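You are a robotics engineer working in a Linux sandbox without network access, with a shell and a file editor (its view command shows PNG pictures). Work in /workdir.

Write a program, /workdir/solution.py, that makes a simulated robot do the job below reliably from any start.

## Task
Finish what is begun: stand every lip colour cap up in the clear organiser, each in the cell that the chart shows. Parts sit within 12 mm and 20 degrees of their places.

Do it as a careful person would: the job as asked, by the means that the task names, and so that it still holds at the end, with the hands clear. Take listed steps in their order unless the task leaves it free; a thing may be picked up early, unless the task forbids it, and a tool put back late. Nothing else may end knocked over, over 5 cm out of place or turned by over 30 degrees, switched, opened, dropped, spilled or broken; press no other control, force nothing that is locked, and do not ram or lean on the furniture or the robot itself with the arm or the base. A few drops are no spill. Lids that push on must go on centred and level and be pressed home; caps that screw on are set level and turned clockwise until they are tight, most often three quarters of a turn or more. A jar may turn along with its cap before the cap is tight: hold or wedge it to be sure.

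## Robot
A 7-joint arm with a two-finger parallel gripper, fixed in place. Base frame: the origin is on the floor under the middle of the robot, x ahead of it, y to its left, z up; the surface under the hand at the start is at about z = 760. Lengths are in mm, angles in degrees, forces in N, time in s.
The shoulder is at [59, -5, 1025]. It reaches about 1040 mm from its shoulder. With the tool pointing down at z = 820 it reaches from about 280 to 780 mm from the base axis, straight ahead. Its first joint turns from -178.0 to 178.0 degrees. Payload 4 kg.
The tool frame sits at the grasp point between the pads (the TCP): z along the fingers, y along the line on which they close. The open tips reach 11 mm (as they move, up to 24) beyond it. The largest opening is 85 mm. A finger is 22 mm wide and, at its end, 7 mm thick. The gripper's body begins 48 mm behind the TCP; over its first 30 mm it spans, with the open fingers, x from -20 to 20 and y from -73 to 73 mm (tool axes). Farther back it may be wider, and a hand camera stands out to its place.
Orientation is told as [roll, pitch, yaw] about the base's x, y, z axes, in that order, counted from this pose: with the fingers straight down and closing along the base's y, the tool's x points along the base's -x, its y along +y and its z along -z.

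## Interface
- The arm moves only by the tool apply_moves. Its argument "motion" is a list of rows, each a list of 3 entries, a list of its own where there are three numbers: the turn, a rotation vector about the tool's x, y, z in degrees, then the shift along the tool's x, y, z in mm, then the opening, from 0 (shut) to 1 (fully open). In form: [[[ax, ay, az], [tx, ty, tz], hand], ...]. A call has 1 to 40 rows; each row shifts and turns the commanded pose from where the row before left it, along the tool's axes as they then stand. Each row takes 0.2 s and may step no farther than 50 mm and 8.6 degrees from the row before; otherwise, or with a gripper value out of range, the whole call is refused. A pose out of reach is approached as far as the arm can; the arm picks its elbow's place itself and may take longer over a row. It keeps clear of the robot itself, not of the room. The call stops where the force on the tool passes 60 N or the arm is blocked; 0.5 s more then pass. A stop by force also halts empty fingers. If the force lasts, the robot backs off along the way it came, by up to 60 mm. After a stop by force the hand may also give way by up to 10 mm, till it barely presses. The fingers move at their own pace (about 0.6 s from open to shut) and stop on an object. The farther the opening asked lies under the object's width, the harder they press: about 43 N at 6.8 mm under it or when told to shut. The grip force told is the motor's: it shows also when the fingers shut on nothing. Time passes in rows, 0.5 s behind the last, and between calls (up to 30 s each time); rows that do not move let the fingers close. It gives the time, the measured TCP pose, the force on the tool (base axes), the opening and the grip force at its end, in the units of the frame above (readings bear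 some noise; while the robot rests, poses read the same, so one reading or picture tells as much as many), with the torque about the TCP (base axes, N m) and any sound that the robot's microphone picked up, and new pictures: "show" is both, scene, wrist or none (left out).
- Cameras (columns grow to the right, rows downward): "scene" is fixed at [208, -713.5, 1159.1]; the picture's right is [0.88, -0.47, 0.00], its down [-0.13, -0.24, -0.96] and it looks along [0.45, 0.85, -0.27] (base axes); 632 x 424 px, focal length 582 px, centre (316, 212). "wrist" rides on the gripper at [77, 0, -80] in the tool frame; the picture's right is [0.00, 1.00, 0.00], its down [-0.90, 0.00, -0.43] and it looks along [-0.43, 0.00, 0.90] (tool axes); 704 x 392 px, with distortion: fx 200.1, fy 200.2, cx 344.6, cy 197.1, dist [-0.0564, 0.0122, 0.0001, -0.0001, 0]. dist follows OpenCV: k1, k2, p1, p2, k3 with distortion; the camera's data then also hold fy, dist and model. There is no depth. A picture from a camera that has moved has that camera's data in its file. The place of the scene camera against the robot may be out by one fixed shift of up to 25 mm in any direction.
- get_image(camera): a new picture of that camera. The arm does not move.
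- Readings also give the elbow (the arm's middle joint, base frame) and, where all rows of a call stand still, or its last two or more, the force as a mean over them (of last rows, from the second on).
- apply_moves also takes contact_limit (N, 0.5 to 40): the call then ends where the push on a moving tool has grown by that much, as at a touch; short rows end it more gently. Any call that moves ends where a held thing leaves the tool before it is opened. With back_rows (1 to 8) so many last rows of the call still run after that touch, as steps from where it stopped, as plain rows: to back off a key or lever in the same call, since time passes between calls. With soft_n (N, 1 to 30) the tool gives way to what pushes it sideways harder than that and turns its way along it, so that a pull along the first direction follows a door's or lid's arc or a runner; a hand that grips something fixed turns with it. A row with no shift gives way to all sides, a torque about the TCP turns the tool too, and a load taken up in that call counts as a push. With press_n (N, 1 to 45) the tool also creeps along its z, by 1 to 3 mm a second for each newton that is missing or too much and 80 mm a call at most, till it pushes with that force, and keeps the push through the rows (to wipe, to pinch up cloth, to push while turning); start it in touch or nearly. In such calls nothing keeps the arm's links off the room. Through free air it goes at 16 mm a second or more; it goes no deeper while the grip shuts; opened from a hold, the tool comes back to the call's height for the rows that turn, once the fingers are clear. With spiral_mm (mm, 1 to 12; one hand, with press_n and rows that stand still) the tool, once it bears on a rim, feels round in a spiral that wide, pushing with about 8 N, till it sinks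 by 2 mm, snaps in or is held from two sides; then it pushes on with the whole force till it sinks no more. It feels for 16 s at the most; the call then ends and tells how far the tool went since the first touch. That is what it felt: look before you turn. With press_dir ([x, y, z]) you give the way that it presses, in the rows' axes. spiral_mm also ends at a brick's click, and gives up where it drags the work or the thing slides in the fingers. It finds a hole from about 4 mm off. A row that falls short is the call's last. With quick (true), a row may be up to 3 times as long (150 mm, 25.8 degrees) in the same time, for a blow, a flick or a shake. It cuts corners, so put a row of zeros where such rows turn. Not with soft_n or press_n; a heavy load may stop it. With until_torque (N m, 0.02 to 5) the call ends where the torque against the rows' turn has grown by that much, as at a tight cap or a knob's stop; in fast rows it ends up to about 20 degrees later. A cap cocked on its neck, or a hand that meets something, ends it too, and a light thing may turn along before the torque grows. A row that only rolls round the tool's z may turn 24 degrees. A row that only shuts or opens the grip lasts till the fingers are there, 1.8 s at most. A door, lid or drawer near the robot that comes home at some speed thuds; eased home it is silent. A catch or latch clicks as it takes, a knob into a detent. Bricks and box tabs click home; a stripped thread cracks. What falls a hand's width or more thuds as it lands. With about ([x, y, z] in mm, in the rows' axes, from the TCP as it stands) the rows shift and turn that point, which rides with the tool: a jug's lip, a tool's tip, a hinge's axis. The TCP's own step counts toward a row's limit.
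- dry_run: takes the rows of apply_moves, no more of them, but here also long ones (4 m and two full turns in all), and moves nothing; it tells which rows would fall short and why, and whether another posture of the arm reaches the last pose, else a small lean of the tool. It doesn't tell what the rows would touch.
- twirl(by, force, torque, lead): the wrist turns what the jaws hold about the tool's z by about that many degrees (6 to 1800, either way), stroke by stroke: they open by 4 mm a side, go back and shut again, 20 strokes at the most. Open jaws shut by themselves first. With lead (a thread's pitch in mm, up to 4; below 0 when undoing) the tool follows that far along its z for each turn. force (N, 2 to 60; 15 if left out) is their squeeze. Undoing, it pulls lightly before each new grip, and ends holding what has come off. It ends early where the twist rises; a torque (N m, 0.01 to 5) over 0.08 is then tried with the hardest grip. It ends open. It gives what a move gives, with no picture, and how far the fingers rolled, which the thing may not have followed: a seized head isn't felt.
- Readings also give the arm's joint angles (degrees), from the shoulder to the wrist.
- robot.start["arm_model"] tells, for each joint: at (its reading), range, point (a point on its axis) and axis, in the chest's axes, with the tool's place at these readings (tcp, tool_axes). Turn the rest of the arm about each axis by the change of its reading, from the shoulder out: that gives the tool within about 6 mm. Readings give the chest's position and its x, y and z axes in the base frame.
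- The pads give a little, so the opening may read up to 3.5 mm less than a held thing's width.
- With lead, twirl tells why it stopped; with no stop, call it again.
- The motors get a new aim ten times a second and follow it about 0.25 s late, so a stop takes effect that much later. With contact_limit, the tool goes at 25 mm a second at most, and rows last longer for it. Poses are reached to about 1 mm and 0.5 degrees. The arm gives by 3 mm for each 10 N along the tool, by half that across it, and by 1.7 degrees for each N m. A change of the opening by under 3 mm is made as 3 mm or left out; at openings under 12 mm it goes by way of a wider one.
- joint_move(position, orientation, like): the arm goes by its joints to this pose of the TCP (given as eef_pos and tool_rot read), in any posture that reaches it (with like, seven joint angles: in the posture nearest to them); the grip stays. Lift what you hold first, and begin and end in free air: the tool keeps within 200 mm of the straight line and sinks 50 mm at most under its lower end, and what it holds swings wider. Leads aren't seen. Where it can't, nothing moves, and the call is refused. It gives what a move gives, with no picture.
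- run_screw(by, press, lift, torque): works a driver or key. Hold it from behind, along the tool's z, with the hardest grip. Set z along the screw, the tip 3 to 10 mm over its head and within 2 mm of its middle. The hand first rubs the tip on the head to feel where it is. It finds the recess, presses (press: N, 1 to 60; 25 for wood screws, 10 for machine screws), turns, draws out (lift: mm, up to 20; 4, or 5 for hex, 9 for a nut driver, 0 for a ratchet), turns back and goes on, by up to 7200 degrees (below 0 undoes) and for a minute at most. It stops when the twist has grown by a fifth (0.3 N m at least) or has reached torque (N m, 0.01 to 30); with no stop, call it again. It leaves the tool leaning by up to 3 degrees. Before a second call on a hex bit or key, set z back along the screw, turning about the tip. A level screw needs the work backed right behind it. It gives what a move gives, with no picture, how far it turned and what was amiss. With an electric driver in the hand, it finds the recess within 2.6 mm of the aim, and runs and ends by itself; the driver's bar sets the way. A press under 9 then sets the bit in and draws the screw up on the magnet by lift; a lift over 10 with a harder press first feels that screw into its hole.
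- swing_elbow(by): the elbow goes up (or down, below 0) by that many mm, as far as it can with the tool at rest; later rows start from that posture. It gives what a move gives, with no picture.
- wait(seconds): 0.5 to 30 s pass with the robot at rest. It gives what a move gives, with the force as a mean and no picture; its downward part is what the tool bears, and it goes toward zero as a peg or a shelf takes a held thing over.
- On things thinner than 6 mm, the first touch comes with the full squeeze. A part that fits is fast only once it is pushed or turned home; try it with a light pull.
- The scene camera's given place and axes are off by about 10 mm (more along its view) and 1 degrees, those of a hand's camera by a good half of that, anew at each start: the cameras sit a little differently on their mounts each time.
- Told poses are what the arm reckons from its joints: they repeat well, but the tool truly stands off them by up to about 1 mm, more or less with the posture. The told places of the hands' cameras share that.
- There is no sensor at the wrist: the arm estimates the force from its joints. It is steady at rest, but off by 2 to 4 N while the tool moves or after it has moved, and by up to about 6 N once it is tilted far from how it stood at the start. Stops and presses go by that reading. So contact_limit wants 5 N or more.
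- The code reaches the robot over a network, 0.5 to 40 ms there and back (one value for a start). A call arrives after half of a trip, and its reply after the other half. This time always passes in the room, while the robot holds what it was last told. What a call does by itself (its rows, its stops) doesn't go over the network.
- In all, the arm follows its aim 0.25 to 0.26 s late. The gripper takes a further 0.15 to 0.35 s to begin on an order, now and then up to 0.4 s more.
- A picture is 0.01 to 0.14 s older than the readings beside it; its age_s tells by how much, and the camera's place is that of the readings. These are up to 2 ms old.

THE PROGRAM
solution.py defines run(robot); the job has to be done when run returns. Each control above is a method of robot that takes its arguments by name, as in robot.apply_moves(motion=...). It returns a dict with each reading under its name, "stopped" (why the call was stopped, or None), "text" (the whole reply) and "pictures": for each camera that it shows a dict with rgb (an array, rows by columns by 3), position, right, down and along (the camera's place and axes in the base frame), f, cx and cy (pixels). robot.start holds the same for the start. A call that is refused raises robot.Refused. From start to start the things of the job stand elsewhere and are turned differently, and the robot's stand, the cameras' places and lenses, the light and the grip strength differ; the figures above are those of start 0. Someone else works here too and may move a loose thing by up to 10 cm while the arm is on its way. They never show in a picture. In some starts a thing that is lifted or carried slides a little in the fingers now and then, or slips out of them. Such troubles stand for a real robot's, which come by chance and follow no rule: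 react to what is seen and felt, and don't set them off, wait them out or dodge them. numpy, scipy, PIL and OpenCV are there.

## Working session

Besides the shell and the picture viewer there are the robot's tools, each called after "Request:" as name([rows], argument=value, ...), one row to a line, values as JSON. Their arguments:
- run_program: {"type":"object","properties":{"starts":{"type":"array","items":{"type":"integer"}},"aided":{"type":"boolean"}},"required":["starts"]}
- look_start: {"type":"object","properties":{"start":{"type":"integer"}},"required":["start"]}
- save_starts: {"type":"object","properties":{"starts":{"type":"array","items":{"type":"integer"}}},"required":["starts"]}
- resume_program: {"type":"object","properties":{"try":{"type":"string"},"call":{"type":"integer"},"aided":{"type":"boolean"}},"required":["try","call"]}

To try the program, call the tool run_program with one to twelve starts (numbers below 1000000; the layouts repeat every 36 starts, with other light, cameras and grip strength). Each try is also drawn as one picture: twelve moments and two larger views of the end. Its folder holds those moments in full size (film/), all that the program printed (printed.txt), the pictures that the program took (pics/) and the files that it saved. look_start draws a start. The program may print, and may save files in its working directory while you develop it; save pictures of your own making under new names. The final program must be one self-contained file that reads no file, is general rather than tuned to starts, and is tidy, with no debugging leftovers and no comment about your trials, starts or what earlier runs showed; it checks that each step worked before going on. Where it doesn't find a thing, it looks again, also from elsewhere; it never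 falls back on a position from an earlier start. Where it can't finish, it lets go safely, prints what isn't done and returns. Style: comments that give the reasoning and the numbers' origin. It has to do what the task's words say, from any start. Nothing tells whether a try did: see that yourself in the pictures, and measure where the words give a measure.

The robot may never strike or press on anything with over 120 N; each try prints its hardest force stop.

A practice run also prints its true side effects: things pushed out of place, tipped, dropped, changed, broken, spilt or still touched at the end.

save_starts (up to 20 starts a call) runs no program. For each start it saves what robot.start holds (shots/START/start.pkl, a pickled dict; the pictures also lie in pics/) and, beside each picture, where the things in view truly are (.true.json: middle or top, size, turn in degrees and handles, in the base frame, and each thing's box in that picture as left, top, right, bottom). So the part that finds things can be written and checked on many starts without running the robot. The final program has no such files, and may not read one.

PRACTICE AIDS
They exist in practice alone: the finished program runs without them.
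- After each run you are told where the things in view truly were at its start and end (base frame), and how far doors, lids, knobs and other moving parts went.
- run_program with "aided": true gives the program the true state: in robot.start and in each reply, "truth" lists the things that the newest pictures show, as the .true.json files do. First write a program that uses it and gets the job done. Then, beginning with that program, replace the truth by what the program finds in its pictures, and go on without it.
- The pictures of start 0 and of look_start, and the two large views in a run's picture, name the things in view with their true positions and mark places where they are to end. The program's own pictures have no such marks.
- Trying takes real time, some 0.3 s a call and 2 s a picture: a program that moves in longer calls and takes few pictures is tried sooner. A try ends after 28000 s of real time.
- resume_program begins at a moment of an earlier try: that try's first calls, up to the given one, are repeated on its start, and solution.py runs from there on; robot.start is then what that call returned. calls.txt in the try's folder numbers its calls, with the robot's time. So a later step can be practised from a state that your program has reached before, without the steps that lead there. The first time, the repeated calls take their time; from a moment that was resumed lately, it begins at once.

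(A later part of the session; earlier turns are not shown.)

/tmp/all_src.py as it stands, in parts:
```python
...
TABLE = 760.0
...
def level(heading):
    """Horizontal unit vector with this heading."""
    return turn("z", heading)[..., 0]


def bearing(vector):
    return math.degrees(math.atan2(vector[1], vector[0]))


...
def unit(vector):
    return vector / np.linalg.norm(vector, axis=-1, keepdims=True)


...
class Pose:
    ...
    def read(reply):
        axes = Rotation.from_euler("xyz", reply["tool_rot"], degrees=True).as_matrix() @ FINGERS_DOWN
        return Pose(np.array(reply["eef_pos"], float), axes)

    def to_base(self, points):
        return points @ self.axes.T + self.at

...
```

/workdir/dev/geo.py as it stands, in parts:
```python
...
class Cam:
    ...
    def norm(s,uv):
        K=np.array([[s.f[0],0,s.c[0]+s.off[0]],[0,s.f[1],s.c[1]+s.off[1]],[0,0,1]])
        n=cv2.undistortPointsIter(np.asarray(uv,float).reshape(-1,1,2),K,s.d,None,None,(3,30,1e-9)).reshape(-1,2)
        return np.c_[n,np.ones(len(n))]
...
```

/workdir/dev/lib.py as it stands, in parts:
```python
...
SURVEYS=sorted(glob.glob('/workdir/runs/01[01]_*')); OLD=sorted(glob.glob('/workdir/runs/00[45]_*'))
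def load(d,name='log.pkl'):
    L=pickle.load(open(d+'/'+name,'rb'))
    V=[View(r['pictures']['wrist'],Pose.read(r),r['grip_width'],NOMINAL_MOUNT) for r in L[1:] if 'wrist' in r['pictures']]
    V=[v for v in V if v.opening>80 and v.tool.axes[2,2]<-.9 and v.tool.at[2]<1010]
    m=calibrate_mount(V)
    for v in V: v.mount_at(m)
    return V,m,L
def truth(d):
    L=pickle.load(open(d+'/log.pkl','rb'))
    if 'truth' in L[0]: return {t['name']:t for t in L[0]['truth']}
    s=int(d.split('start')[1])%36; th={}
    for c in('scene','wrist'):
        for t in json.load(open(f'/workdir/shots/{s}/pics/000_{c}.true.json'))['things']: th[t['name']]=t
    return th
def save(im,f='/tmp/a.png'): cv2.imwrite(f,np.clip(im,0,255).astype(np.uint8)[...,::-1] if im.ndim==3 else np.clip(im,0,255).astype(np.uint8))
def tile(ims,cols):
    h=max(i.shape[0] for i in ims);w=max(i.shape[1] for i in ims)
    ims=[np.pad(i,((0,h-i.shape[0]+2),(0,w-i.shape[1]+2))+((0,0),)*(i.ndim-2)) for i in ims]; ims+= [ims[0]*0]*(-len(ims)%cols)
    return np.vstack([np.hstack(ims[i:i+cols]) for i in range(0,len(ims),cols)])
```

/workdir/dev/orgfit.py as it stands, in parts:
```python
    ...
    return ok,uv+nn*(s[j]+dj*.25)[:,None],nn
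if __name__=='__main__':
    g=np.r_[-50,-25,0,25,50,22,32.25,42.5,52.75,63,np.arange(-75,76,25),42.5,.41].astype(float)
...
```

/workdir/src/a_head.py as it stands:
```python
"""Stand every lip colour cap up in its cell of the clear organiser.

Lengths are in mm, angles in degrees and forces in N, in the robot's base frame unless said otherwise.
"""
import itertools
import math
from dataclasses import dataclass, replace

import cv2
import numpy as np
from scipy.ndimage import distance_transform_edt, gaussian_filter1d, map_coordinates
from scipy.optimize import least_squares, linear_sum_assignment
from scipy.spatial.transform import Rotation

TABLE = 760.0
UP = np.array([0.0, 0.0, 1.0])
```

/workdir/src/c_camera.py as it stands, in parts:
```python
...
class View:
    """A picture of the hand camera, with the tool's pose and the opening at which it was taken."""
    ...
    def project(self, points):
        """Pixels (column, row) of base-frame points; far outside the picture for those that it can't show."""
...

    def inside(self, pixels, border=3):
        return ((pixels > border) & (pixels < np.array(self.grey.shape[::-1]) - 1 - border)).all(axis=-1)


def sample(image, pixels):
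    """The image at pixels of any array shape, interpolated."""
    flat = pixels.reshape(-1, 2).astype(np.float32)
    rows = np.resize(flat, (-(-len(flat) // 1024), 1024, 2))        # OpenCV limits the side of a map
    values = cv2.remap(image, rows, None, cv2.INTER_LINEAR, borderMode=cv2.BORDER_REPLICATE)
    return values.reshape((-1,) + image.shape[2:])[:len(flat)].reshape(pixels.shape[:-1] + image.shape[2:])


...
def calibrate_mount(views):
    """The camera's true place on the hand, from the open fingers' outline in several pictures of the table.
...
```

View /tmp/a.png

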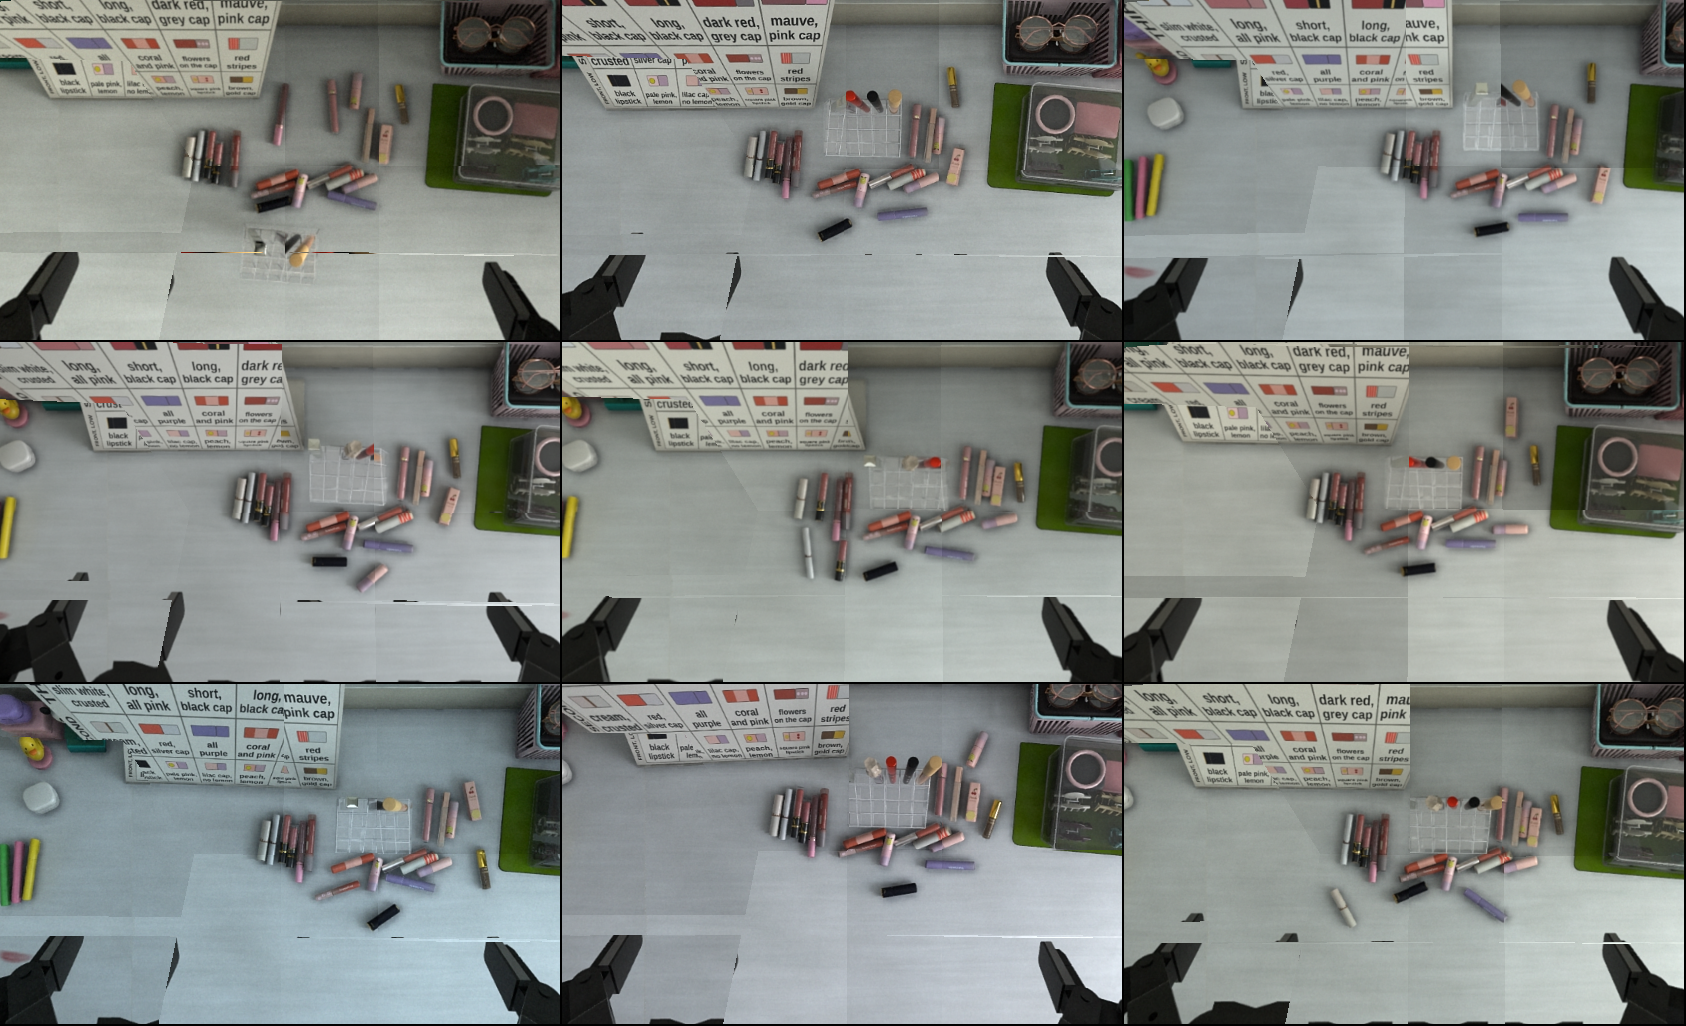

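```bash
cd /workdir; cat > src/bb_dummy.txt <<'E'
E
rm src/bb_dummy.txt; git init -q 2>/dev/null; mv src/c_camera.py src/d_camera.py
cat > src/c_hand.py <<'E'
# ---------------------------------------------------------------- the shape of the hand

PAD_HALF_WIDTH, PAD_THICKNESS = 11.0, 7.5


def tip_reach(opening):
    """How far the finger tips reach beyond the TCP: each finger swings on a 57.5 mm link, so 10.5 mm when open
    and 24 mm when nearly shut."""
    return math.sqrt(57.5 ** 2 - (opening / 2 - 5.7) ** 2) - 33.6


def prism(outline, half_width, spacing):
    """Points on the walls of a body with this (y, z) outline that spans x = +-half_width."""
    outline = np.array(outline, float)
    rim = np.concatenate([np.linspace(a, b, max(1, round(np.linalg.norm(b - a) / spacing)), endpoint=False)
                          for a, b in zip(outline, np.roll(outline, -1, axis=0))])
    layers = np.linspace(-half_width, half_width, max(3, round(2 * half_width / spacing) + 1))
    return np.array([[x, y, z] for x in layers for y, z in rim])


def link(a, b, radius):
    """Outline of a bar with round ends between two pivots."""
    arc = radius * level(bearing(b - a) + np.linspace(-90, 90, 5))[:, :2]
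    return np.concatenate([b + arc, a - arc])


@functools.lru_cache(maxsize=None)
def finger_parts(opening):
    """Surface points (tool frame) of each convex part of both fingers at this whole opening, pads first.
    The linkage was measured in the hand camera's pictures."""
    y, z = opening / 2, tip_reach(opening)
    knuckle_root, driver_root = np.array([13.2, -78.0]), np.array([30.6, -84.0])
    knuckle = np.array([y + 7.5, z - 44.5])
    heel = knuckle + [18.0, -6.5]
    driver = driver_root + 31.7 * level(bearing(knuckle - knuckle_root) - 56.7)[:2]
    back = y + PAD_THICKNESS
    half = [prism([[y, z], [back, z], [back, z - 37.5], [y, z - 37.5]], PAD_HALF_WIDTH, 3.7),
            prism([[back, z - 6], [y + 11, z - 8], [y + 13.4, z - 15], [y + 13.4, z - 41], [back, z - 41]], 6.7, 5),
            prism(link(knuckle, heel, 6), 6.7, 7), prism(link(heel, driver, 6), 12, 8),
            prism(link(driver_root, driver, 7), 12, 12), prism(link(knuckle_root, knuckle, 6.5), 19.5, 10)]
    return [part * [1, side, 1] for part in half for side in (1, -1)]


def drum(radius, front, back):
    return np.array([radius * level(a) + z * UP for a in range(0, 360, 20) for z in np.arange(front, back, -15)])


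PALM = prism([[-14, -48.5], [14, -48.5], [38, -72], [38, -90], [-38, -90], [-38, -72]], 20, 10)
# The gripper's base, the arm's last link, the plug opposite the camera, and the camera on its bracket.
HAND_BODY = np.concatenate([
    PALM, drum(39, -82, -140), drum(48, -140, -350),
    prism([[-16, -98], [16, -98], [16, -145], [-16, -145]], 12.5, 12) + [-42.5, 0, 0],
    prism([[-26, -70], [26, -70], [26, -135], [-26, -135]], 28, 14) + [85, 0, 0]])


def hand_points(opening):
    return np.concatenate(finger_parts(round(opening)) + [HAND_BODY])
E
sed -i 's/^import itertools/import functools\nimport itertools/' src/a_head.py
python - <<'E'
s=open('/workdir/src/d_camera.py').read()
s=s.replace('''    def inside(self, pixels, border=3):
        return ((pixels > border) & (pixels < np.array(self.grey.shape[::-1]) - 1 - border)).all(axis=-1)
''','''    def inside(self, pixels):
        return ((pixels > 3) & (pixels < np.array(self.grey.shape[::-1]) - 4)).all(axis=-1)

    def silhouette(self, bodies, grow):
        """Mask of convex bodies, each given by points in the base frame, grown by some pixels."""
        mask = np.zeros(self.grey.shape, np.uint8)
        for points in bodies:
            pixels = np.clip(self.project(points), -2000, 2000).round().astype(np.int32)
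            cv2.fillConvexPoly(mask, cv2.convexHull(pixels), 1)
        return cv2.dilate(mask, np.ones((2 * grow + 1, 2 * grow + 1), np.uint8)) > 0

    @functools.cached_property
    def open_sky(self):
        """1 where the gripper does not hide the scene, else 0."""
        parts = finger_parts(round(self.opening)) + [PALM]
        mask = ~self.silhouette([self.tool.to_base(part) for part in parts], grow=2)
        mask[:2] = mask[-2:] = mask[:, :2] = mask[:, -2:] = False
        return mask.astype(np.float32)

    @functools.cached_property
    def tones(self):
        """Per pixel: lightness, redness and yellowness against the bare table near it (see tones_of). That takes
        out the exposure, the colour cast and the light's fall-off toward the wall."""
        logs = np.log(cv2.resize(self.rgb, None, fx=0.25, fy=0.25, interpolation=cv2.INTER_AREA) + 1)
        lightness = logs.mean(axis=2)
        tint = logs - lightness[..., None]
        slope = np.hypot(*np.gradient(lightness))
        table = (slope < 0.03) & (self.open_sky[2::4, 2::4] > 0) & (abs(tint).max(axis=2) < 0.15)
        table[0, 0] = True
        cast = np.median(tint[table], axis=0)
        table &= abs(tint - cast).max(axis=2) < 0.04
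        field = np.full_like(lightness, np.median(lightness[table]) if table.any() else 0)
        for tolerance in (0.6, 0.25):
            weight = (table & (abs(lightness - field) < tolerance)).astype(np.float32)
            field = field + cv2.GaussianBlur(weight * (lightness - field), (0, 0), 9) / (
                cv2.GaussianBlur(weight, (0, 0), 9) + 0.01)
        return tones_of(self.rgb / cv2.resize(np.exp(field[..., None] + cast), self.grey.shape[::-1]))


def tones_of(colours):
    """Log lightness, redness and yellowness of colours given as fractions of the table's. The added 0.25 keeps
    the grain of dark things small."""
    red, green, blue = np.moveaxis(np.log((colours + 0.25) / 1.25), -1, 0)
    return np.stack([(red + green + blue) / 3, red - green, green - blue], axis=-1).astype(np.float32)
''')
open('/workdir/src/d_camera.py','w').write(s)
E
cat >> dev/lib.py <<'E'
def untone(t):
    L,a,b=np.moveaxis(t,-1,0); g=L-(a-b)/3
    return np.exp(np.stack([g+a,g,g-b],-1))*1.25-.25
NAMES={'black lipstick':'black lipstick','pale pink lemon-print lip gloss':'pale pink, lemon','lilac-cap lip gloss':'lilac cap, no lemon','peach lemon-print lip gloss':'peach, lemon','square pink lipstick':'square pink lipstick','gold-cap lip gloss':'brown, gold cap','crusted cream lip oil':'cream, crusted','silver-cap lip gloss':'red, silver cap','purple lip cream':'all purple','coral and pink lip tint':'coral and pink','flower-cap lip gloss':'flowers on the cap','red-striped lip tint':'red stripes','crusted white lip tint':'slim white, crusted','clear pink lip gloss':'long, all pink','short pink black-cap lip gloss':'short, black cap','long red black-cap lip gloss':'long, black cap','frosted-cap lip tint':'dark red, grey cap'}
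def true_tubes(th):
    o={}
    for k,t in th.items():
        if k in NAMES:
            u=level(t['yaw']+90); o[NAMES[k]]=(np.array(t['centre'])-u*t['size'][2]/2,t['yaw']+90)
    return o
E
cat > /tmp/t.py <<'E'
exec(open('/workdir/dev/lib.py').read())
V,m,L=load(SURVEYS[3]); ims=[]
for v in V[:2]: ims.append(untone(v.tones)*150*(.5+.5*v.open_sky[...,None])+(1-v.open_sky[...,None])*[0,0,60])
V,m,_=load(OLD[4]); L=pickle.load(open('runs/008_start19/log.pkl','rb'))
for k in(13,17,21,25):
    r=L[k]; v=View(r['pictures']['wrist'],Pose.read(r),r['grip_width'],m); ims.append(untone(v.tones)*150*(.5+.5*v.open_sky[...,None])+(1-v.open_sky[...,None])*[0,0,90])
save(tile(ims,2)); print(len(hand_points(20)),len(HAND_BODY))
E
python /tmp/t.py
```

```text
1545 561
```

View /tmp/a.png

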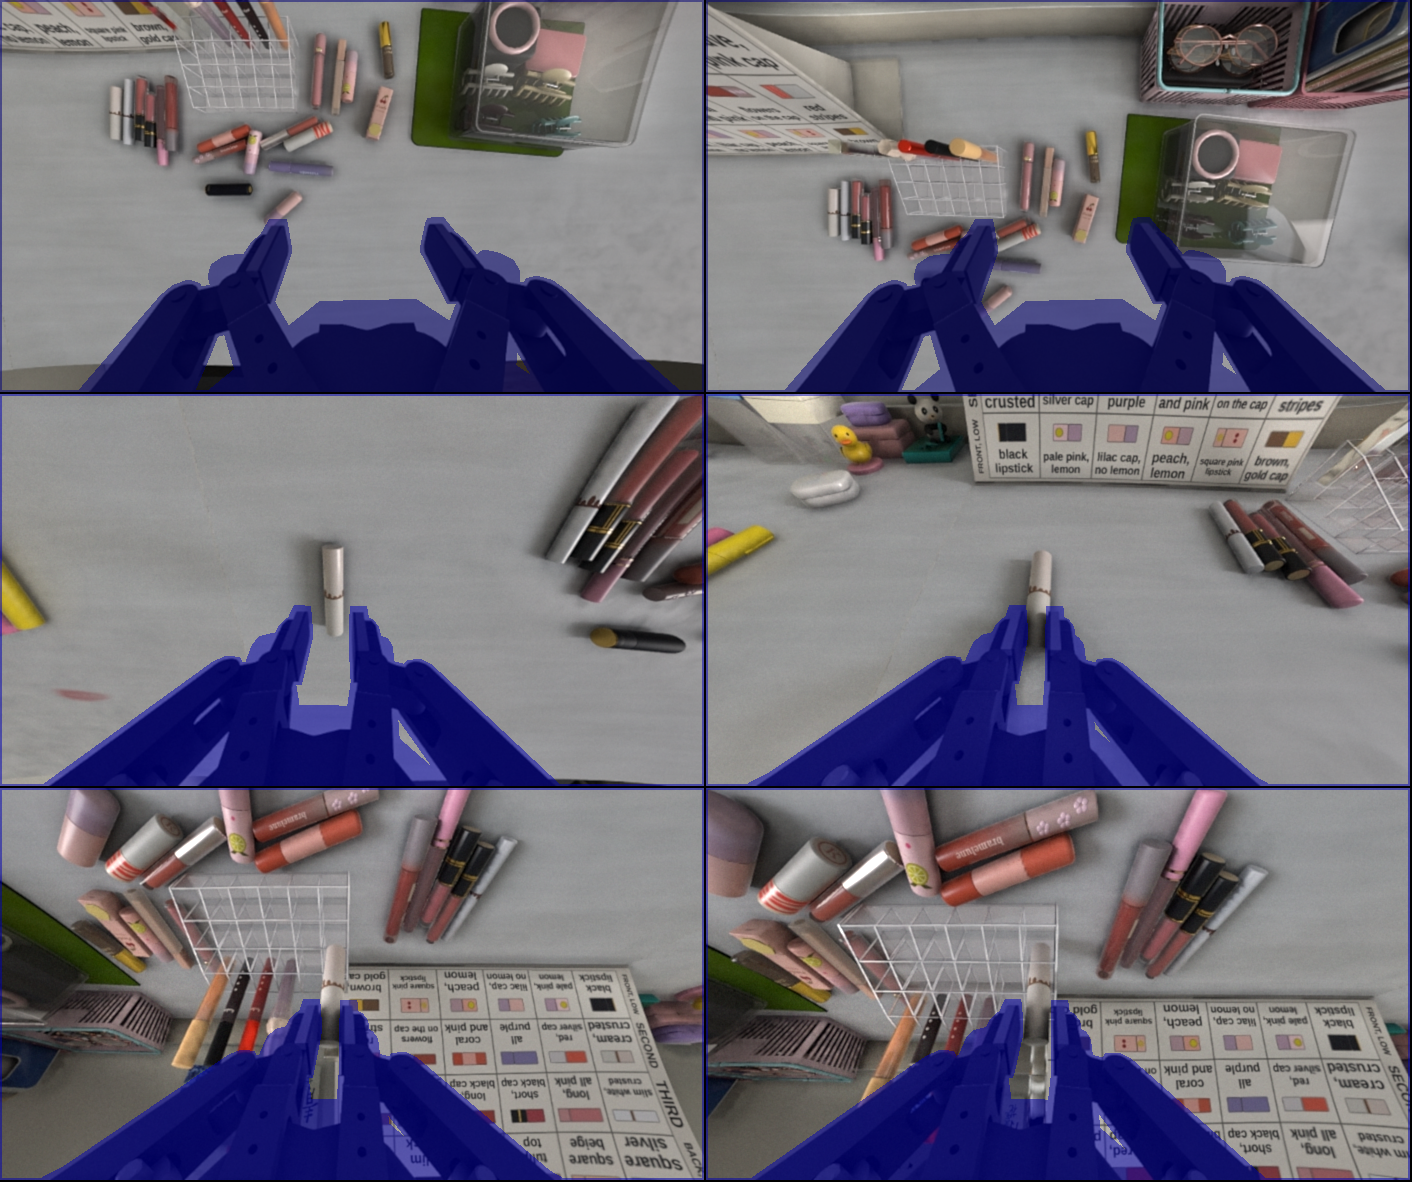

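```bash
cd /workdir; cat > dev/cache.py <<'E'
exec(open('/workdir/dev/lib.py').read())
pickle.dump({d:(lambda m:(m.at,m.axes))(load(d)[1]) for d in OLD+SURVEYS},open('/workdir/dev/mounts.pkl','wb'))
E
python dev/cache.py; python - <<'E'
s=open('/workdir/dev/lib.py').read()
s=s.replace("    m=calibrate_mount(V)\n","    m=Pose(*MOUNTS[d]) if d in MOUNTS else calibrate_mount(V)\n").replace("def load(","MOUNTS=pickle.load(open('/workdir/dev/mounts.pkl','rb'))\ndef load(")
open('/workdir/dev/lib.py','w').write(s)
E
cat > /tmp/t.py <<'E'
exec(open('/workdir/dev/lib.py').read())
D={};R={}
for d in SURVEYS:
    V,m,L=load(d); th=truth(d)
    for k,(f,h) in true_tubes(th).items():
        u=level(h); r=f[2]-760; s=np.arange(-10,125,.7)[None,:,None]; t=np.arange(-16,16.1,.7)[:,None,None]
        c=f+u*45; v=min(V,key=lambda v:np.linalg.norm(v.camera.at-c)+1e3*(sample(v.open_sky,v.project(f+u*s[0,:160])).min()<1))
        n=v.camera.at-c; n=unit(n-u*(n@u)); mm=np.cross(u,n)
        P=f+u*s+mm*t+n*np.sqrt(np.maximum(0,r*r-t*t))
        D.setdefault(k,[]).append(untone(sample(v.tones,v.project(P)))*160)
save(tile([x for k in D for x in D[k][:9]],9))
E
python /tmp/t.py
```

```text
(no output)
```

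View /tmp/a.png

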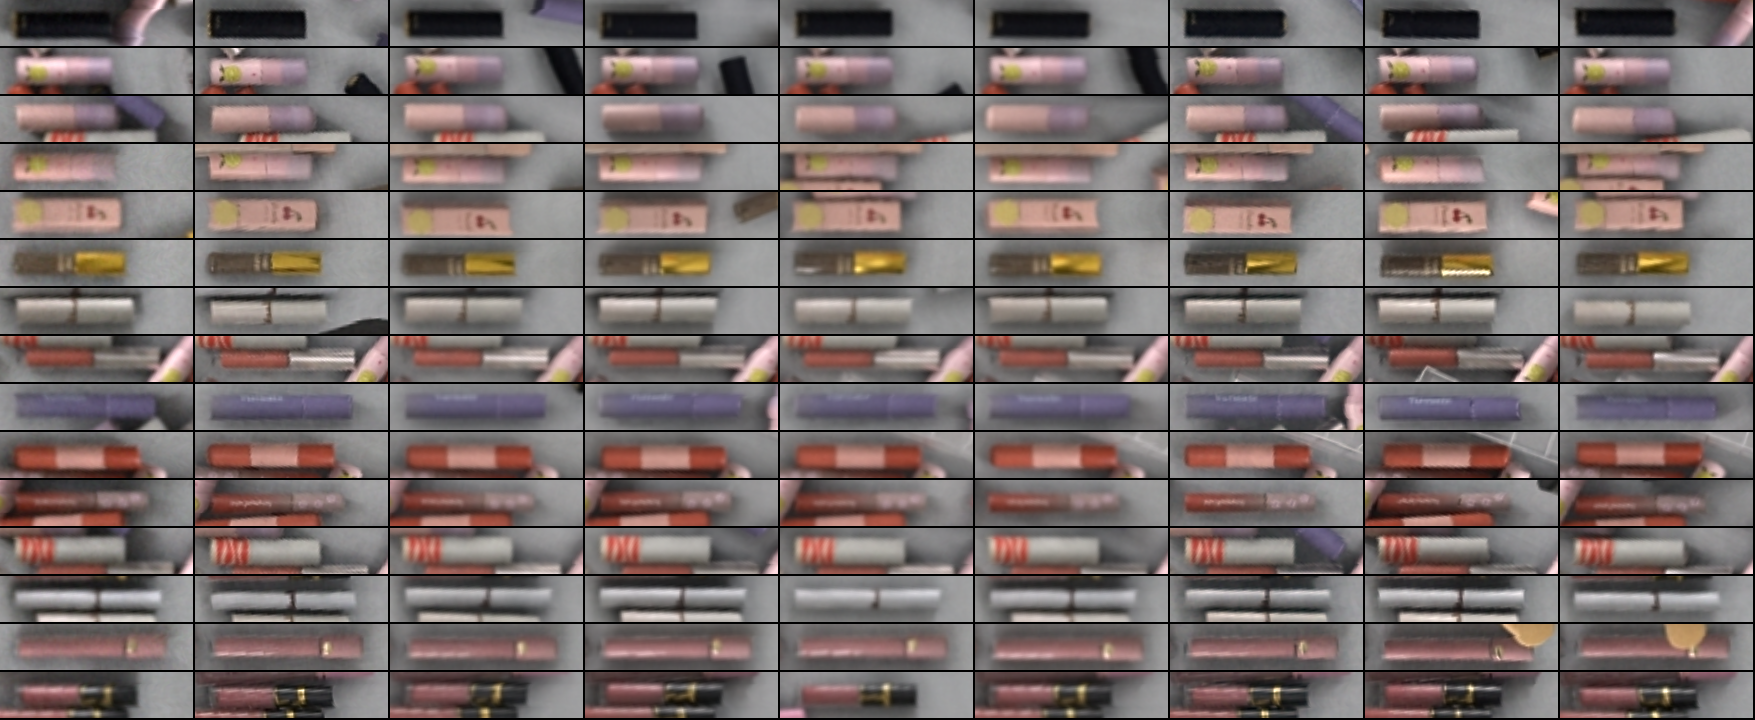

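```bash
cd /workdir; cat > /tmp/t.py <<'E'
exec(open('/workdir/dev/lib.py').read())
th=pickle.load(open('dev/th19.pkl','rb'))
for k in list(th)[15:]: print(k,th[k])
m=Pose(*MOUNTS[OLD[4]]); L=pickle.load(open('runs/006_start19/log.pkl','rb'))
V=[View(r['pictures']['wrist'],Pose.read(r),r['grip_width'],m) for r in L[1:] if 'wrist' in r['pictures']]
ims=[]
for (x0,x1,y0,y1) in((760,570,210,40),(790,620,-120,-290)):
    x,y=np.meshgrid(np.arange(x0,x1,-.25),np.arange(y0,y1,-.25),indexing='ij'); P=np.stack([x,y,x*0+772],-1)
    v=min(V,key=lambda v:np.linalg.norm(v.camera.at[:2]-P.mean((0,1))[:2]-[20,0])); print(v.camera.at)
    im=np.ascontiguousarray(np.clip(untone(sample(v.tones,v.project(P)))*170,0,255))
    for xx in range(x1//10*10+10,x0,20): cv2.putText(im,str(xx),(0,int((x0-xx)*4)),0,.4,(0,0,255)); im[int((x0-xx)*4),::8]=(0,0,255)
    for yy in range(y1//10*10+10,y0,20): cv2.putText(im,str(yy),(int((y0-yy)*4),12),0,.4,(0,0,255)); im[::8,int((y0-yy)*4)]=(0,0,255)
    ims.append(im)
save(tile(ims,2))
E
python /tmp/t.py
```

```text
short pink black-cap lip gloss {'name': 'short pink black-cap lip gloss', 'centre': [672.0, 124.0, 768.0], 'size': [16.0, 16.0, 54.0], 'yaw': 83.0, 'tilt': 90, 'foot_top_z': [760.0, 776.0], 'box': [262, 239, 269, 253]}
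mauve {'centre': [657, 108, 768], 'yaw': 84, 'size': [14, 14, 85]}
darkred {'centre': [677, 91, 768], 'yaw': 85, 'size': [16, 16, 85]}
beige {'centre': [693, -175, 768], 'yaw': -96, 'size': [13, 13, 80]}
long red black-cap lip gloss {'centre': [690, 139, 768], 'yaw': 83, 'size': [16, 16, 68]}
[687.2  150.76 921.22]
[ 717.36 -209.6   921.06]
```

View /tmp/a.png

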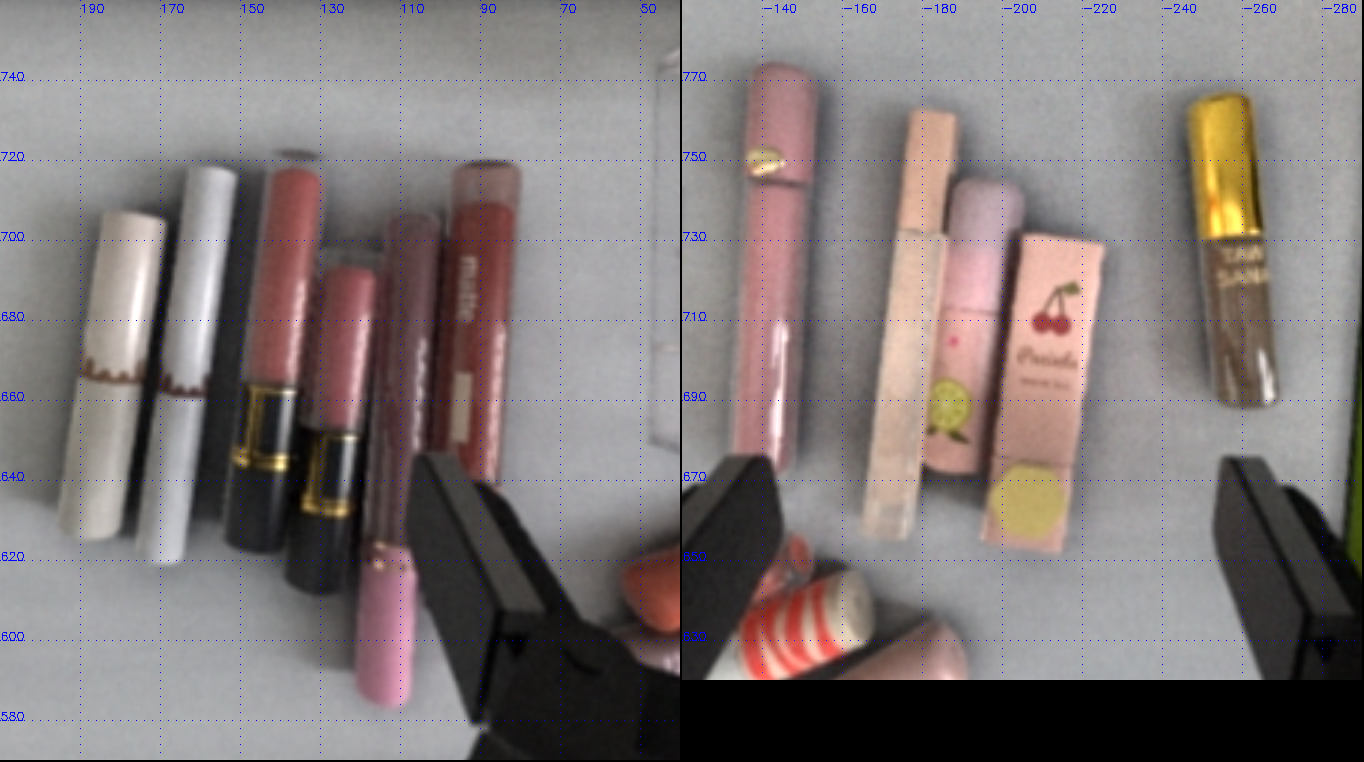

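```bash
cd /workdir; cat > src/e_tubes.py <<'E'
# ---------------------------------------------------------------- the lip colours

class Kind:
    """One lip colour: its size, and its colours from the foot to the top of the cap."""

    def __init__(self, name, width, faces, bands, square=False):
        self.name, self.width, self.square = name, width, square
        self.radius = width / 2
        ends, colours = zip(*(band.split(":") for band in bands.split()))
        self.length = float(ends[-1])
        self.faces = self.tones_from(faces.split())
        fine = np.arange(0, self.length, 0.25)
        blurred = gaussian_filter1d(self.tones_from(colours)[np.searchsorted(np.array(ends, float), fine)], 4, axis=0)
        self.stations = np.linspace(2, self.length - 2, round(self.length / 2))
        self.tones = blurred[(self.stations * 4).astype(int)]

    @staticmethod
    def tones_from(colours):
        return tones_of(np.array([list(bytes.fromhex(colour)) for colour in colours]) / 128)


#KINDS


@dataclass
class Tube:
    kind: Kind
    foot: np.ndarray        # the middle of its lower end
    axis: np.ndarray        # unit vector from the foot to the cap

    def at(self, distance):
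        return self.foot + np.multiply.outer(distance, self.axis)

    @property
    def top(self):
        return self.at(self.kind.length)

    @property
    def middle(self):
        return self.at(self.kind.length / 2)

    def sides(self):
        """Two unit vectors across the tube; the first is level, or along y for a standing one."""
        side = unit(np.cross(UP, self.axis) if abs(self.axis[2]) < 0.7 else np.cross(self.axis, level(0)))
        return side, np.cross(self.axis, side)

    def surface(self):
        side, over = self.sides()
        ring = level(np.arange(0, 360, 45))[:, :2]
        ring = self.kind.radius * (ring.round() if self.kind.square else ring) @ [side, over]
        return (self.at(np.linspace(0, self.kind.length, 12))[:, None] + ring).reshape(-1, 3)

    def distance(self, points):
        """Signed distance of points from the tube's surface."""
        offset = points - self.middle
        side, over = (abs(offset @ vector) for vector in self.sides())
        radial = (np.maximum(side, over) if self.kind.square else np.hypot(side, over)) - self.kind.radius
        axial = abs(offset @ self.axis) - self.kind.length / 2
        return np.minimum(np.maximum(radial, axial), 0) + np.hypot(np.maximum(radial, 0), np.maximum(axial, 0))


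def lying(kind, x, y, heading):
    """The tube on the table with its middle at x, y and its cap toward the heading."""
    axis = level(heading)
    return Tube(kind, np.array([x, y, TABLE + kind.radius]) - axis * kind.length / 2, axis)


TONE_SPREAD = np.array([0.11, 0.05, 0.05])      # how far a tube's tones scatter between pictures


def likeness(differences):
    """1 for equal tones, falling toward 0; a print or a glint costs no more than any other mismatch."""
    return 1 / (1 + ((differences / TONE_SPREAD) ** 2).sum(axis=-1) / 6)


def look_along(view, kind, feet, axes, visible):
    """What a picture shows where the tube would be, for many guessed poses. Returns the tones and the visibility
    of three groups of spots: across each station (out, in, three in the middle, in, out), at each end (in, out)
    and in the middle of each end face."""
    to_camera = view.camera.at - feet
    along = (to_camera * axes).sum(axis=1, keepdims=True)
    facing = unit(to_camera - along * axes)
    side = np.cross(axes, facing)
    half = np.full((len(feet), 1), kind.radius)
    if kind.square:
        half = half * np.where(abs(axes[:, 2:]) < 0.1, abs(facing[:, 2:]) + abs(side[:, 2:]), 1)
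    step = max(0.9, 1.1 * np.linalg.norm(to_camera[0]) / view.focal[0])       # a little over a pixel
    lateral = half * [-1, -1, -0.45, 0, 0.45, 1, 1] + step * np.array([-1, 1, 0, 0, 0, -1, 1])
    rise = kind.radius * np.array([0, 0, 0.89, 1, 0.89, 0, 0])
    section = lateral[..., None] * side[:, None] + rise[:, None] * facing[:, None]
    body = (feet[:, None] + kind.stations[:, None] * axes[:, None])[:, :, None] + section[:, None]
    centres = feet[:, None] + np.array([[0], [kind.length]]) * axes[:, None]
    outward = np.array([[-1], [1]]) * axes[:, None]
    shown = (unit(view.camera.at - centres) * outward).sum(axis=-1)       # > 0 where the end face is in sight
    # The outline of an end is its far rim where the face shows, else its near rim.
    rims = centres - 0.85 * kind.radius * np.sign(shown)[..., None] * facing[:, None]
    ends = rims[:, :, None] + (step / np.sqrt(1 - shown ** 2))[..., None, None] * np.array([[-1], [1]]) * outward[:, :, None]
    pixels = [view.project(points) for points in (body, ends, centres)]
    tones = [sample(view.tones, spots) for spots in pixels]
    seen = [sample(visible, spots) for spots in pixels]
    seen[2] = seen[2] * np.clip((shown - 0.2) * 4, 0, 1)
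    return tones, seen


def evidence(view, kind, feet, axes, visible):
    """How well each guessed pose explains the picture: summed colour likeness, summed outline strength, and the
    weight of the spots that are in sight."""
    (body, ends, faces), (body_seen, ends_seen, faces_seen) = look_along(view, kind, feet, axes, visible)
    seen = body_seen[:, :, 2:5].min(axis=2)
    differences = body[:, :, 2:5].mean(axis=2) - kind.tones
    # Shade darkens a tube as a whole, so most of the common difference in lightness is forgiven.
    shade = (np.clip(differences[..., 0], -0.25, 0.25) * seen).sum(axis=1) / (seen.sum(axis=1) + 1e-6)
    differences[..., 0] -= 0.7 * shade[:, None]
    colour = (likeness(differences) * seen).sum(axis=1) + 3 * (likeness((faces - kind.faces) / 2) * faces_seen).sum(axis=1)

    def contrast(a, b):
        return np.log1p(np.linalg.norm((a - b) * [1, 1.5, 1.5], axis=-1) / 0.12)

    sides = contrast(body[:, :, [0, 6]], body[:, :, [1, 5]]) * body_seen[:, :, [0, 6]]
    caps = contrast(ends[:, :, 0], ends[:, :, 1]) * ends_seen.min(axis=2)
    return colour, sides.mean(axis=2).sum(axis=1) + 4 * caps.sum(axis=1), seen.sum(axis=1) + 3 * faces_seen.sum(axis=1)


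def rate(sights, kind, feet, axes):
    """Mean colour likeness, mean outline strength and the share in sight, over several (view, visible) pairs."""
    colour, outline, weight = np.sum([evidence(view, kind, feet, axes, visible) for view, visible in sights], axis=0)
    return colour / (weight + 2), outline / (weight + 2), weight / len(kind.stations)


def climb(score, start, steps, rounds):
    """Pattern search: try every combination of one step down, none or up, and halve the steps when none wins."""
    best, steps = np.array(start, float), np.array(steps, float)
    pattern = np.array(list(itertools.product((0, -1, 1), repeat=len(best))))
    for _ in range(4 * rounds):
        winner = score(best + pattern * steps).argmax()
        best = best + pattern[winner] * steps
        if winner == 0:
            steps, rounds = steps / 2, rounds - 1
        if rounds == 0:
            break
    return best


def fit_lying(sights, tube, reach=0.0, rounds=3):
    """The lying tube's best pose within about reach of this one, with its likeness, outline and share in sight."""
    kind, heading = tube.kind, bearing(tube.axis)
    side = tube.sides()[0]

    def poses(guesses):     # along, across, turn
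        axes = level(heading + guesses[:, 2])
        return tube.middle + guesses[:, :1] * tube.axis + guesses[:, 1:2] * side - axes * kind.length / 2, axes

    def score(guesses):
        colour, outline, _ = rate(sights, kind, *poses(guesses))
        return colour + 0.35 * outline

    count = int(reach / 3)
    shifts = 3.0 * np.arange(-count, count + 1)
    guesses = np.array(list(itertools.product(shifts, shifts, (-5, 0, 5) if count else (0,))))
    best = climb(score, guesses[score(guesses).argmax()], (2, 1.6, 2), rounds)
    feet, axes = poses(best[None])
    return Tube(kind, feet[0], axes[0]), *(value[0] for value in rate(sights, kind, feet, axes))


def best_sights(sights, tube, count):
    """The nearest few of the (view, visible) pairs that show most of the tube."""
    spots = tube.at(np.linspace(0, tube.kind.length, 10))

    def badness(sight):
        view, visible = sight
        hidden = 1 - sample(visible, view.project(spots)).mean()
        return np.linalg.norm(view.camera.at - tube.middle) * (1 + 2 * hidden)

    return sorted(sights, key=badness)[:count]
E
mv src/e_tubes.py dev/e_tubes.tpl
cat > dev/mk.py <<'E'
import pickle
def write(K):
    s='''# Widths and colours were measured in the hand camera's pictures. After the name and the width come the colours of
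# the foot's and the cap's end face, then each band's far end (mm from the foot) and colour. The colours are
# rrggbb as they look when the bare table is 808080.
KINDS = [
'''
    for k,(w,f,b,sq) in K.items():
        l=f'    Kind("{k}", {w}, "{f}",'; r=f'"{b}"'+(', square=True' if sq else '')+'),\n'
        s+=l+' '+r if len(l+r)<120 else l+'\n         '+r
    s+=']'
    open('/workdir/src/e_tubes.py','w').write(open('/workdir/dev/e_tubes.tpl').read().replace('#KINDS',s))
    pickle.dump(K,open('/workdir/dev/kinds.pkl','wb'))
if __name__=='__main__': write(pickle.load(open('/workdir/dev/kinds.pkl','rb')))
E
cat > dev/learn.py <<'E'
sys_path=__import__('sys').path.insert(0,'/workdir/dev'); import mk
exec(open('/workdir/dev/lib.py').read())
def hexof(t): return ''.join('%02x'%int(np.clip(round(c*128),0,255)) for c in untone(np.array(t)))
def bands(prof,s,L,pen=1.2):
    x=prof/TONE_SPREAD; n=len(x); c1=np.vstack([0*x[0],np.cumsum(x,0)]); c2=np.r_[0,np.cumsum((x*x).sum(1))]
    best=np.full(n+1,1e18); best[0]=0; arg=np.zeros(n+1,int)
    for j in range(1,n+1):
        for i in range(max(0,j-3)+1):
            if j-i<3: continue
            c=best[i]+c2[j]-c2[i]-((c1[j]-c1[i])**2).sum()/(j-i)+pen*5
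            if c<best[j]: best[j]=c;arg[j]=i
    o=[];j=n
    while j: i=arg[j]; o.append('%g:%s'%(L if j==n else (s[j-1]+s[j])/2,hexof(prof[i:j].mean(0)))); j=i
    return ' '.join(o[::-1])
def learn(samples,K,pen=1.2):
    for name,S in samples.items():
        w,f,b,sq=K[name]; L=float(b.split()[-1].split(':')[0]); kind=Kind(name,w,f,b,sq); kind.stations=np.arange(1.5,L-1,1.)
        P=[];F=[[],[]]
        for t,sights in S:
            for i,(v,vis) in enumerate(sights):
                (body,_,faces),(bs,_,fs)=look_along(v,kind,t.foot[None],t.axis[None],vis)
                if i<2 and bs[0,:,2:5].min()>.99: P.append(body[0,:,2:5].mean(1))
                for e in(0,1):
                    if fs[0,e]>.9: F[e].append(faces[0,e])
        prof=np.median(P,0)
        K[name]=(w,' '.join(hexof(np.median(F[e],0) if len(F[e])>1 else prof[-e]) for e in(0,1)),bands(prof,kind.stations,L,pen),sq)
        print(name,len(P),len(F[0]),len(F[1]),np.median(abs(np.array(P)-prof),axis=(0,1))*1.48)
    mk.write(K)
E
python - <<'E'
import sys; sys.path.insert(0,'dev'); import mk
G={'square beige':(13,108,1),'slim white, crusted':(12.5,102.5,0),'long, all pink':(16,108,0),'short, black cap':(16,86,0),'long, black cap':(16,101,0),'dark red, grey cap':(17,115,0),'mauve, pink cap':(14,122.5,0),
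'cream, crusted':(16,83,0),'red, silver cap':(15,104.5,0),'all purple':(17,101,0),'coral and pink':(16,89.5,0),'flowers on the cap':(13.5,94,0),'red stripes':(18,80,0),
'black lipstick':(20,70.5,0),'pale pink, lemon':(18,69,0),'lilac cap, no lemon':(18,74,0),'peach, lemon':(18,73,0),'square pink lipstick':(20.5,77,1),'brown, gold cap':(16.5,79,0)}
mk.write({k:(w,'808080 808080',f'{L}:808080',sq) for k,(w,L,sq) in G.items()})
E
cat > /tmp/t.py <<'E'
exec(open('/workdir/dev/learn.py').read())
K=pickle.load(open('dev/kinds.pkl','rb')); KD={k.name:k for k in KINDS}; S={}
extra={'long, black cap':(723.5,135.5,173),'mauve, pink cap':(706.5,106.5,176.5),'dark red, grey cap':(719,88.5,176),'square beige':(655.5,-171,-6.3)}
for d in OLD+SURVEYS:
    V,m,L=load(d); T=true_tubes(truth(d)); sights=[(v,v.open_sky) for v in V]
    if d.endswith('start19') or d.endswith('start47'):
        for k,(x,y,h) in extra.items(): T[k]=(np.array([x,y,0.]),h)
    for k,(f,h) in T.items():
        f[2]=760+KD[k].radius; t=Tube(KD[k],f,level(h)); S.setdefault(k,[]).append((t,best_sights(sights,t,5)))
learn(S,K)
E
python /tmp/t.py; sed -n '/^KINDS/,/^]/p' src/e_tubes.py
```

```text
pale pink, lemon 38 0 0 [0.09 0.01 0.01]
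lilac cap, no lemon 37 1 29 [0.14 0.01 0.01]
peach, lemon 38 17 0 [0.09 0.01 0.01]
square pink lipstick 38 13 0 [0.08 0.01 0.01]
brown, gold cap 38 10 0 [0.09 0.01 0.02]
cream, crusted 38 0 0 [0.06 0.   0.01]
red, silver cap 38 3 17 [0.07 0.01 0.01]
all purple 38 0 28 [0.04 0.01 0.01]
coral and pink 38 7 13 [0.08 0.02 0.01]
flowers on the cap 38 14 11 [0.07 0.02 0.01]
red stripes 38 0 26 [0.11 0.01 0.01]
slim white, crusted 37 0 0 [0.06 0.   0.  ]
long, all pink 38 12 0 [0.08 0.01 0.01]
short, black cap 38 0 0 [0.11 0.02 0.01]
long, black cap 6 0 0 [0.08 0.02 0.01]
black lipstick 36 16 14 [0.04 0.01 0.02]
mauve, pink cap 4 0 0 [0.03 0.01 0.  ]
dark red, grey cap 4 0 0 [0.12 0.02 0.01]
square beige 4 0 0 [0.03 0.01 0.  ]
KINDS = [
    Kind("square beige", 13, "6f6661 8b756a", "8:6f655f 78:7d6b61 108:8d7264", square=True),
    Kind("slim white, crusted", 12.5, "777676 848486", "55:817f80 60:585352 102.5:808082"),
    Kind("long, all pink", 16, "442f2c 685b5a", "4:665a5a 75:785657 79:654c4a 86:81695c 104:7a5c5b 108:6c5a59"),
    Kind("short, black cap", 16, "403c3c 29292a",
         "4:413b3b 7:4e3a3a 25:663f40 44:654344 48:4a3b34 61:2d2923 67:4c422e 70:28251f 86:242425"),
    Kind("long, black cap", 16, "5f5d5d 2a292a",
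         "4:5d5a59 7:594847 56:623e3b 59:573d39 62:47392e 75:302a21 80:524731 83:2d291f 101:201f20"),
    Kind("dark red, grey cap", 17, "564846 524f51", "9:534340 52:4f2f2c 68:573b36 80:4b302e 85:493937 115:484243"),
    Kind("mauve, pink cap", 14, "413737 775862", "8:3f3333 43:3f2e2e 82:3d2f30 90:5b4244 122.5:74515c"),
    Kind("cream, crusted", 16, "78726e 777471", "39:877e78 44:685e56 83:827e78"),
    Kind("red, silver cap", 15, "523430 9c8786", "6:4e4847 9:674945 53:6b3f38 56:55403c 100:746c68 104.5:5e5352"),
    Kind("all purple", 17, "636068 1d1a22", "13:575360 51:4f4a60 97:4d475e 101:494652"),
    Kind("coral and pink", 16, "381f1b 552a23",
         "4:5e372f 28:743a2e 31:81534a 62:8e675f 65:723f35 85:703226 89.5:743f36"),
    Kind("flowers on the cap", 13.5, "4d3f2d 322c2c", "14:5a2c26 30:663e38 47:61433e 58:58433f 89:705d5e 94:5f5554"),
    Kind("red stripes", 18, "86796d 2f2a28",
         "4:8b776b 12:89564b 15:86433a 23:8c4f46 26:823f37 29:835f58 76:797671 80:4c4b4a"),
    Kind("black lipstick", 20, "4c3d1e 50432b", "4:1e1a14 9:151414 66:0d0d11 70.5:18181a"),
    Kind("pale pink, lemon", 18, "786969 675d65",
         "8:867170 11:73624e 20:817549 23:87745e 36:8f7475 51:80656a 69:6c5d68"),
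    Kind("lilac cap, no lemon", 18, "8c7976 2c2728", "42:816864 69:61525b 74:4d4448"),
    Kind("peach, lemon", 18, "523d39 645d5e", "8:8c6b63 11:79614c 21:87764b 24:8b705a 40:8e6c67 55:886a6b 73:766668"),
    Kind("square pink lipstick", 20.5, "5d4944 726865",
         "5:8c7460 18:8e7b54 21:8a715a 51:94736a 56:7a544c 73:937369 77:7b6b67", square=True),
    Kind("brown, gold cap", 16.5, "332c26 6d6146", "30:3f362d 41:4f4336 44:5c4b28 75:7b6224 79:6f5f38"),
]
```

```bash
cd /workdir; cat > /tmp/t.py <<'E'
exec(open('/workdir/dev/lib.py').read())
KD={k.name:k for k in KINDS}; ims=[]
for name in('black lipstick','coral and pink','cream, crusted'):
  for e in(0,1):
    C=[]
    for d in OLD+SURVEYS:
        V,m,L=load(d); T=true_tubes(truth(d))
        if d.endswith('start19'):
            for dd in('006','008'):
                V+=[View(r['pictures']['wrist'],Pose.read(r),r['grip_width'],m) for r in pickle.load(open(f'runs/{dd}_start19/log.pkl','rb'))[1:(27 if name[1]!='r' or dd=='006' else 4)] if 'wrist' in r['pictures']]
        if name not in T: continue
        f,h=T[name]; t=Tube(KD[name],f,level(h)); p=t.top if e else t.foot
        for v in V:
            dv=v.camera.at-p; c=unit(dv)@t.axis*(1 if e else -1); uv=v.project(p)
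            if sample(v.open_sky,uv)>.99: C.append((c/np.linalg.norm(dv)*(1 if c>.3 else .1),d,v,uv))
    C.sort(key=lambda c:-c[0])
    for c in C[:8]: ims.append(cv2.resize(cv2.getRectSubPix((untone(c[2].tones)*190).astype(np.float32),(54,40),tuple(c[3])),None,fx=4,fy=4,interpolation=cv2.INTER_CUBIC))
save(tile(ims,8))
E
python /tmp/t.py
```

```text
(no output)
```

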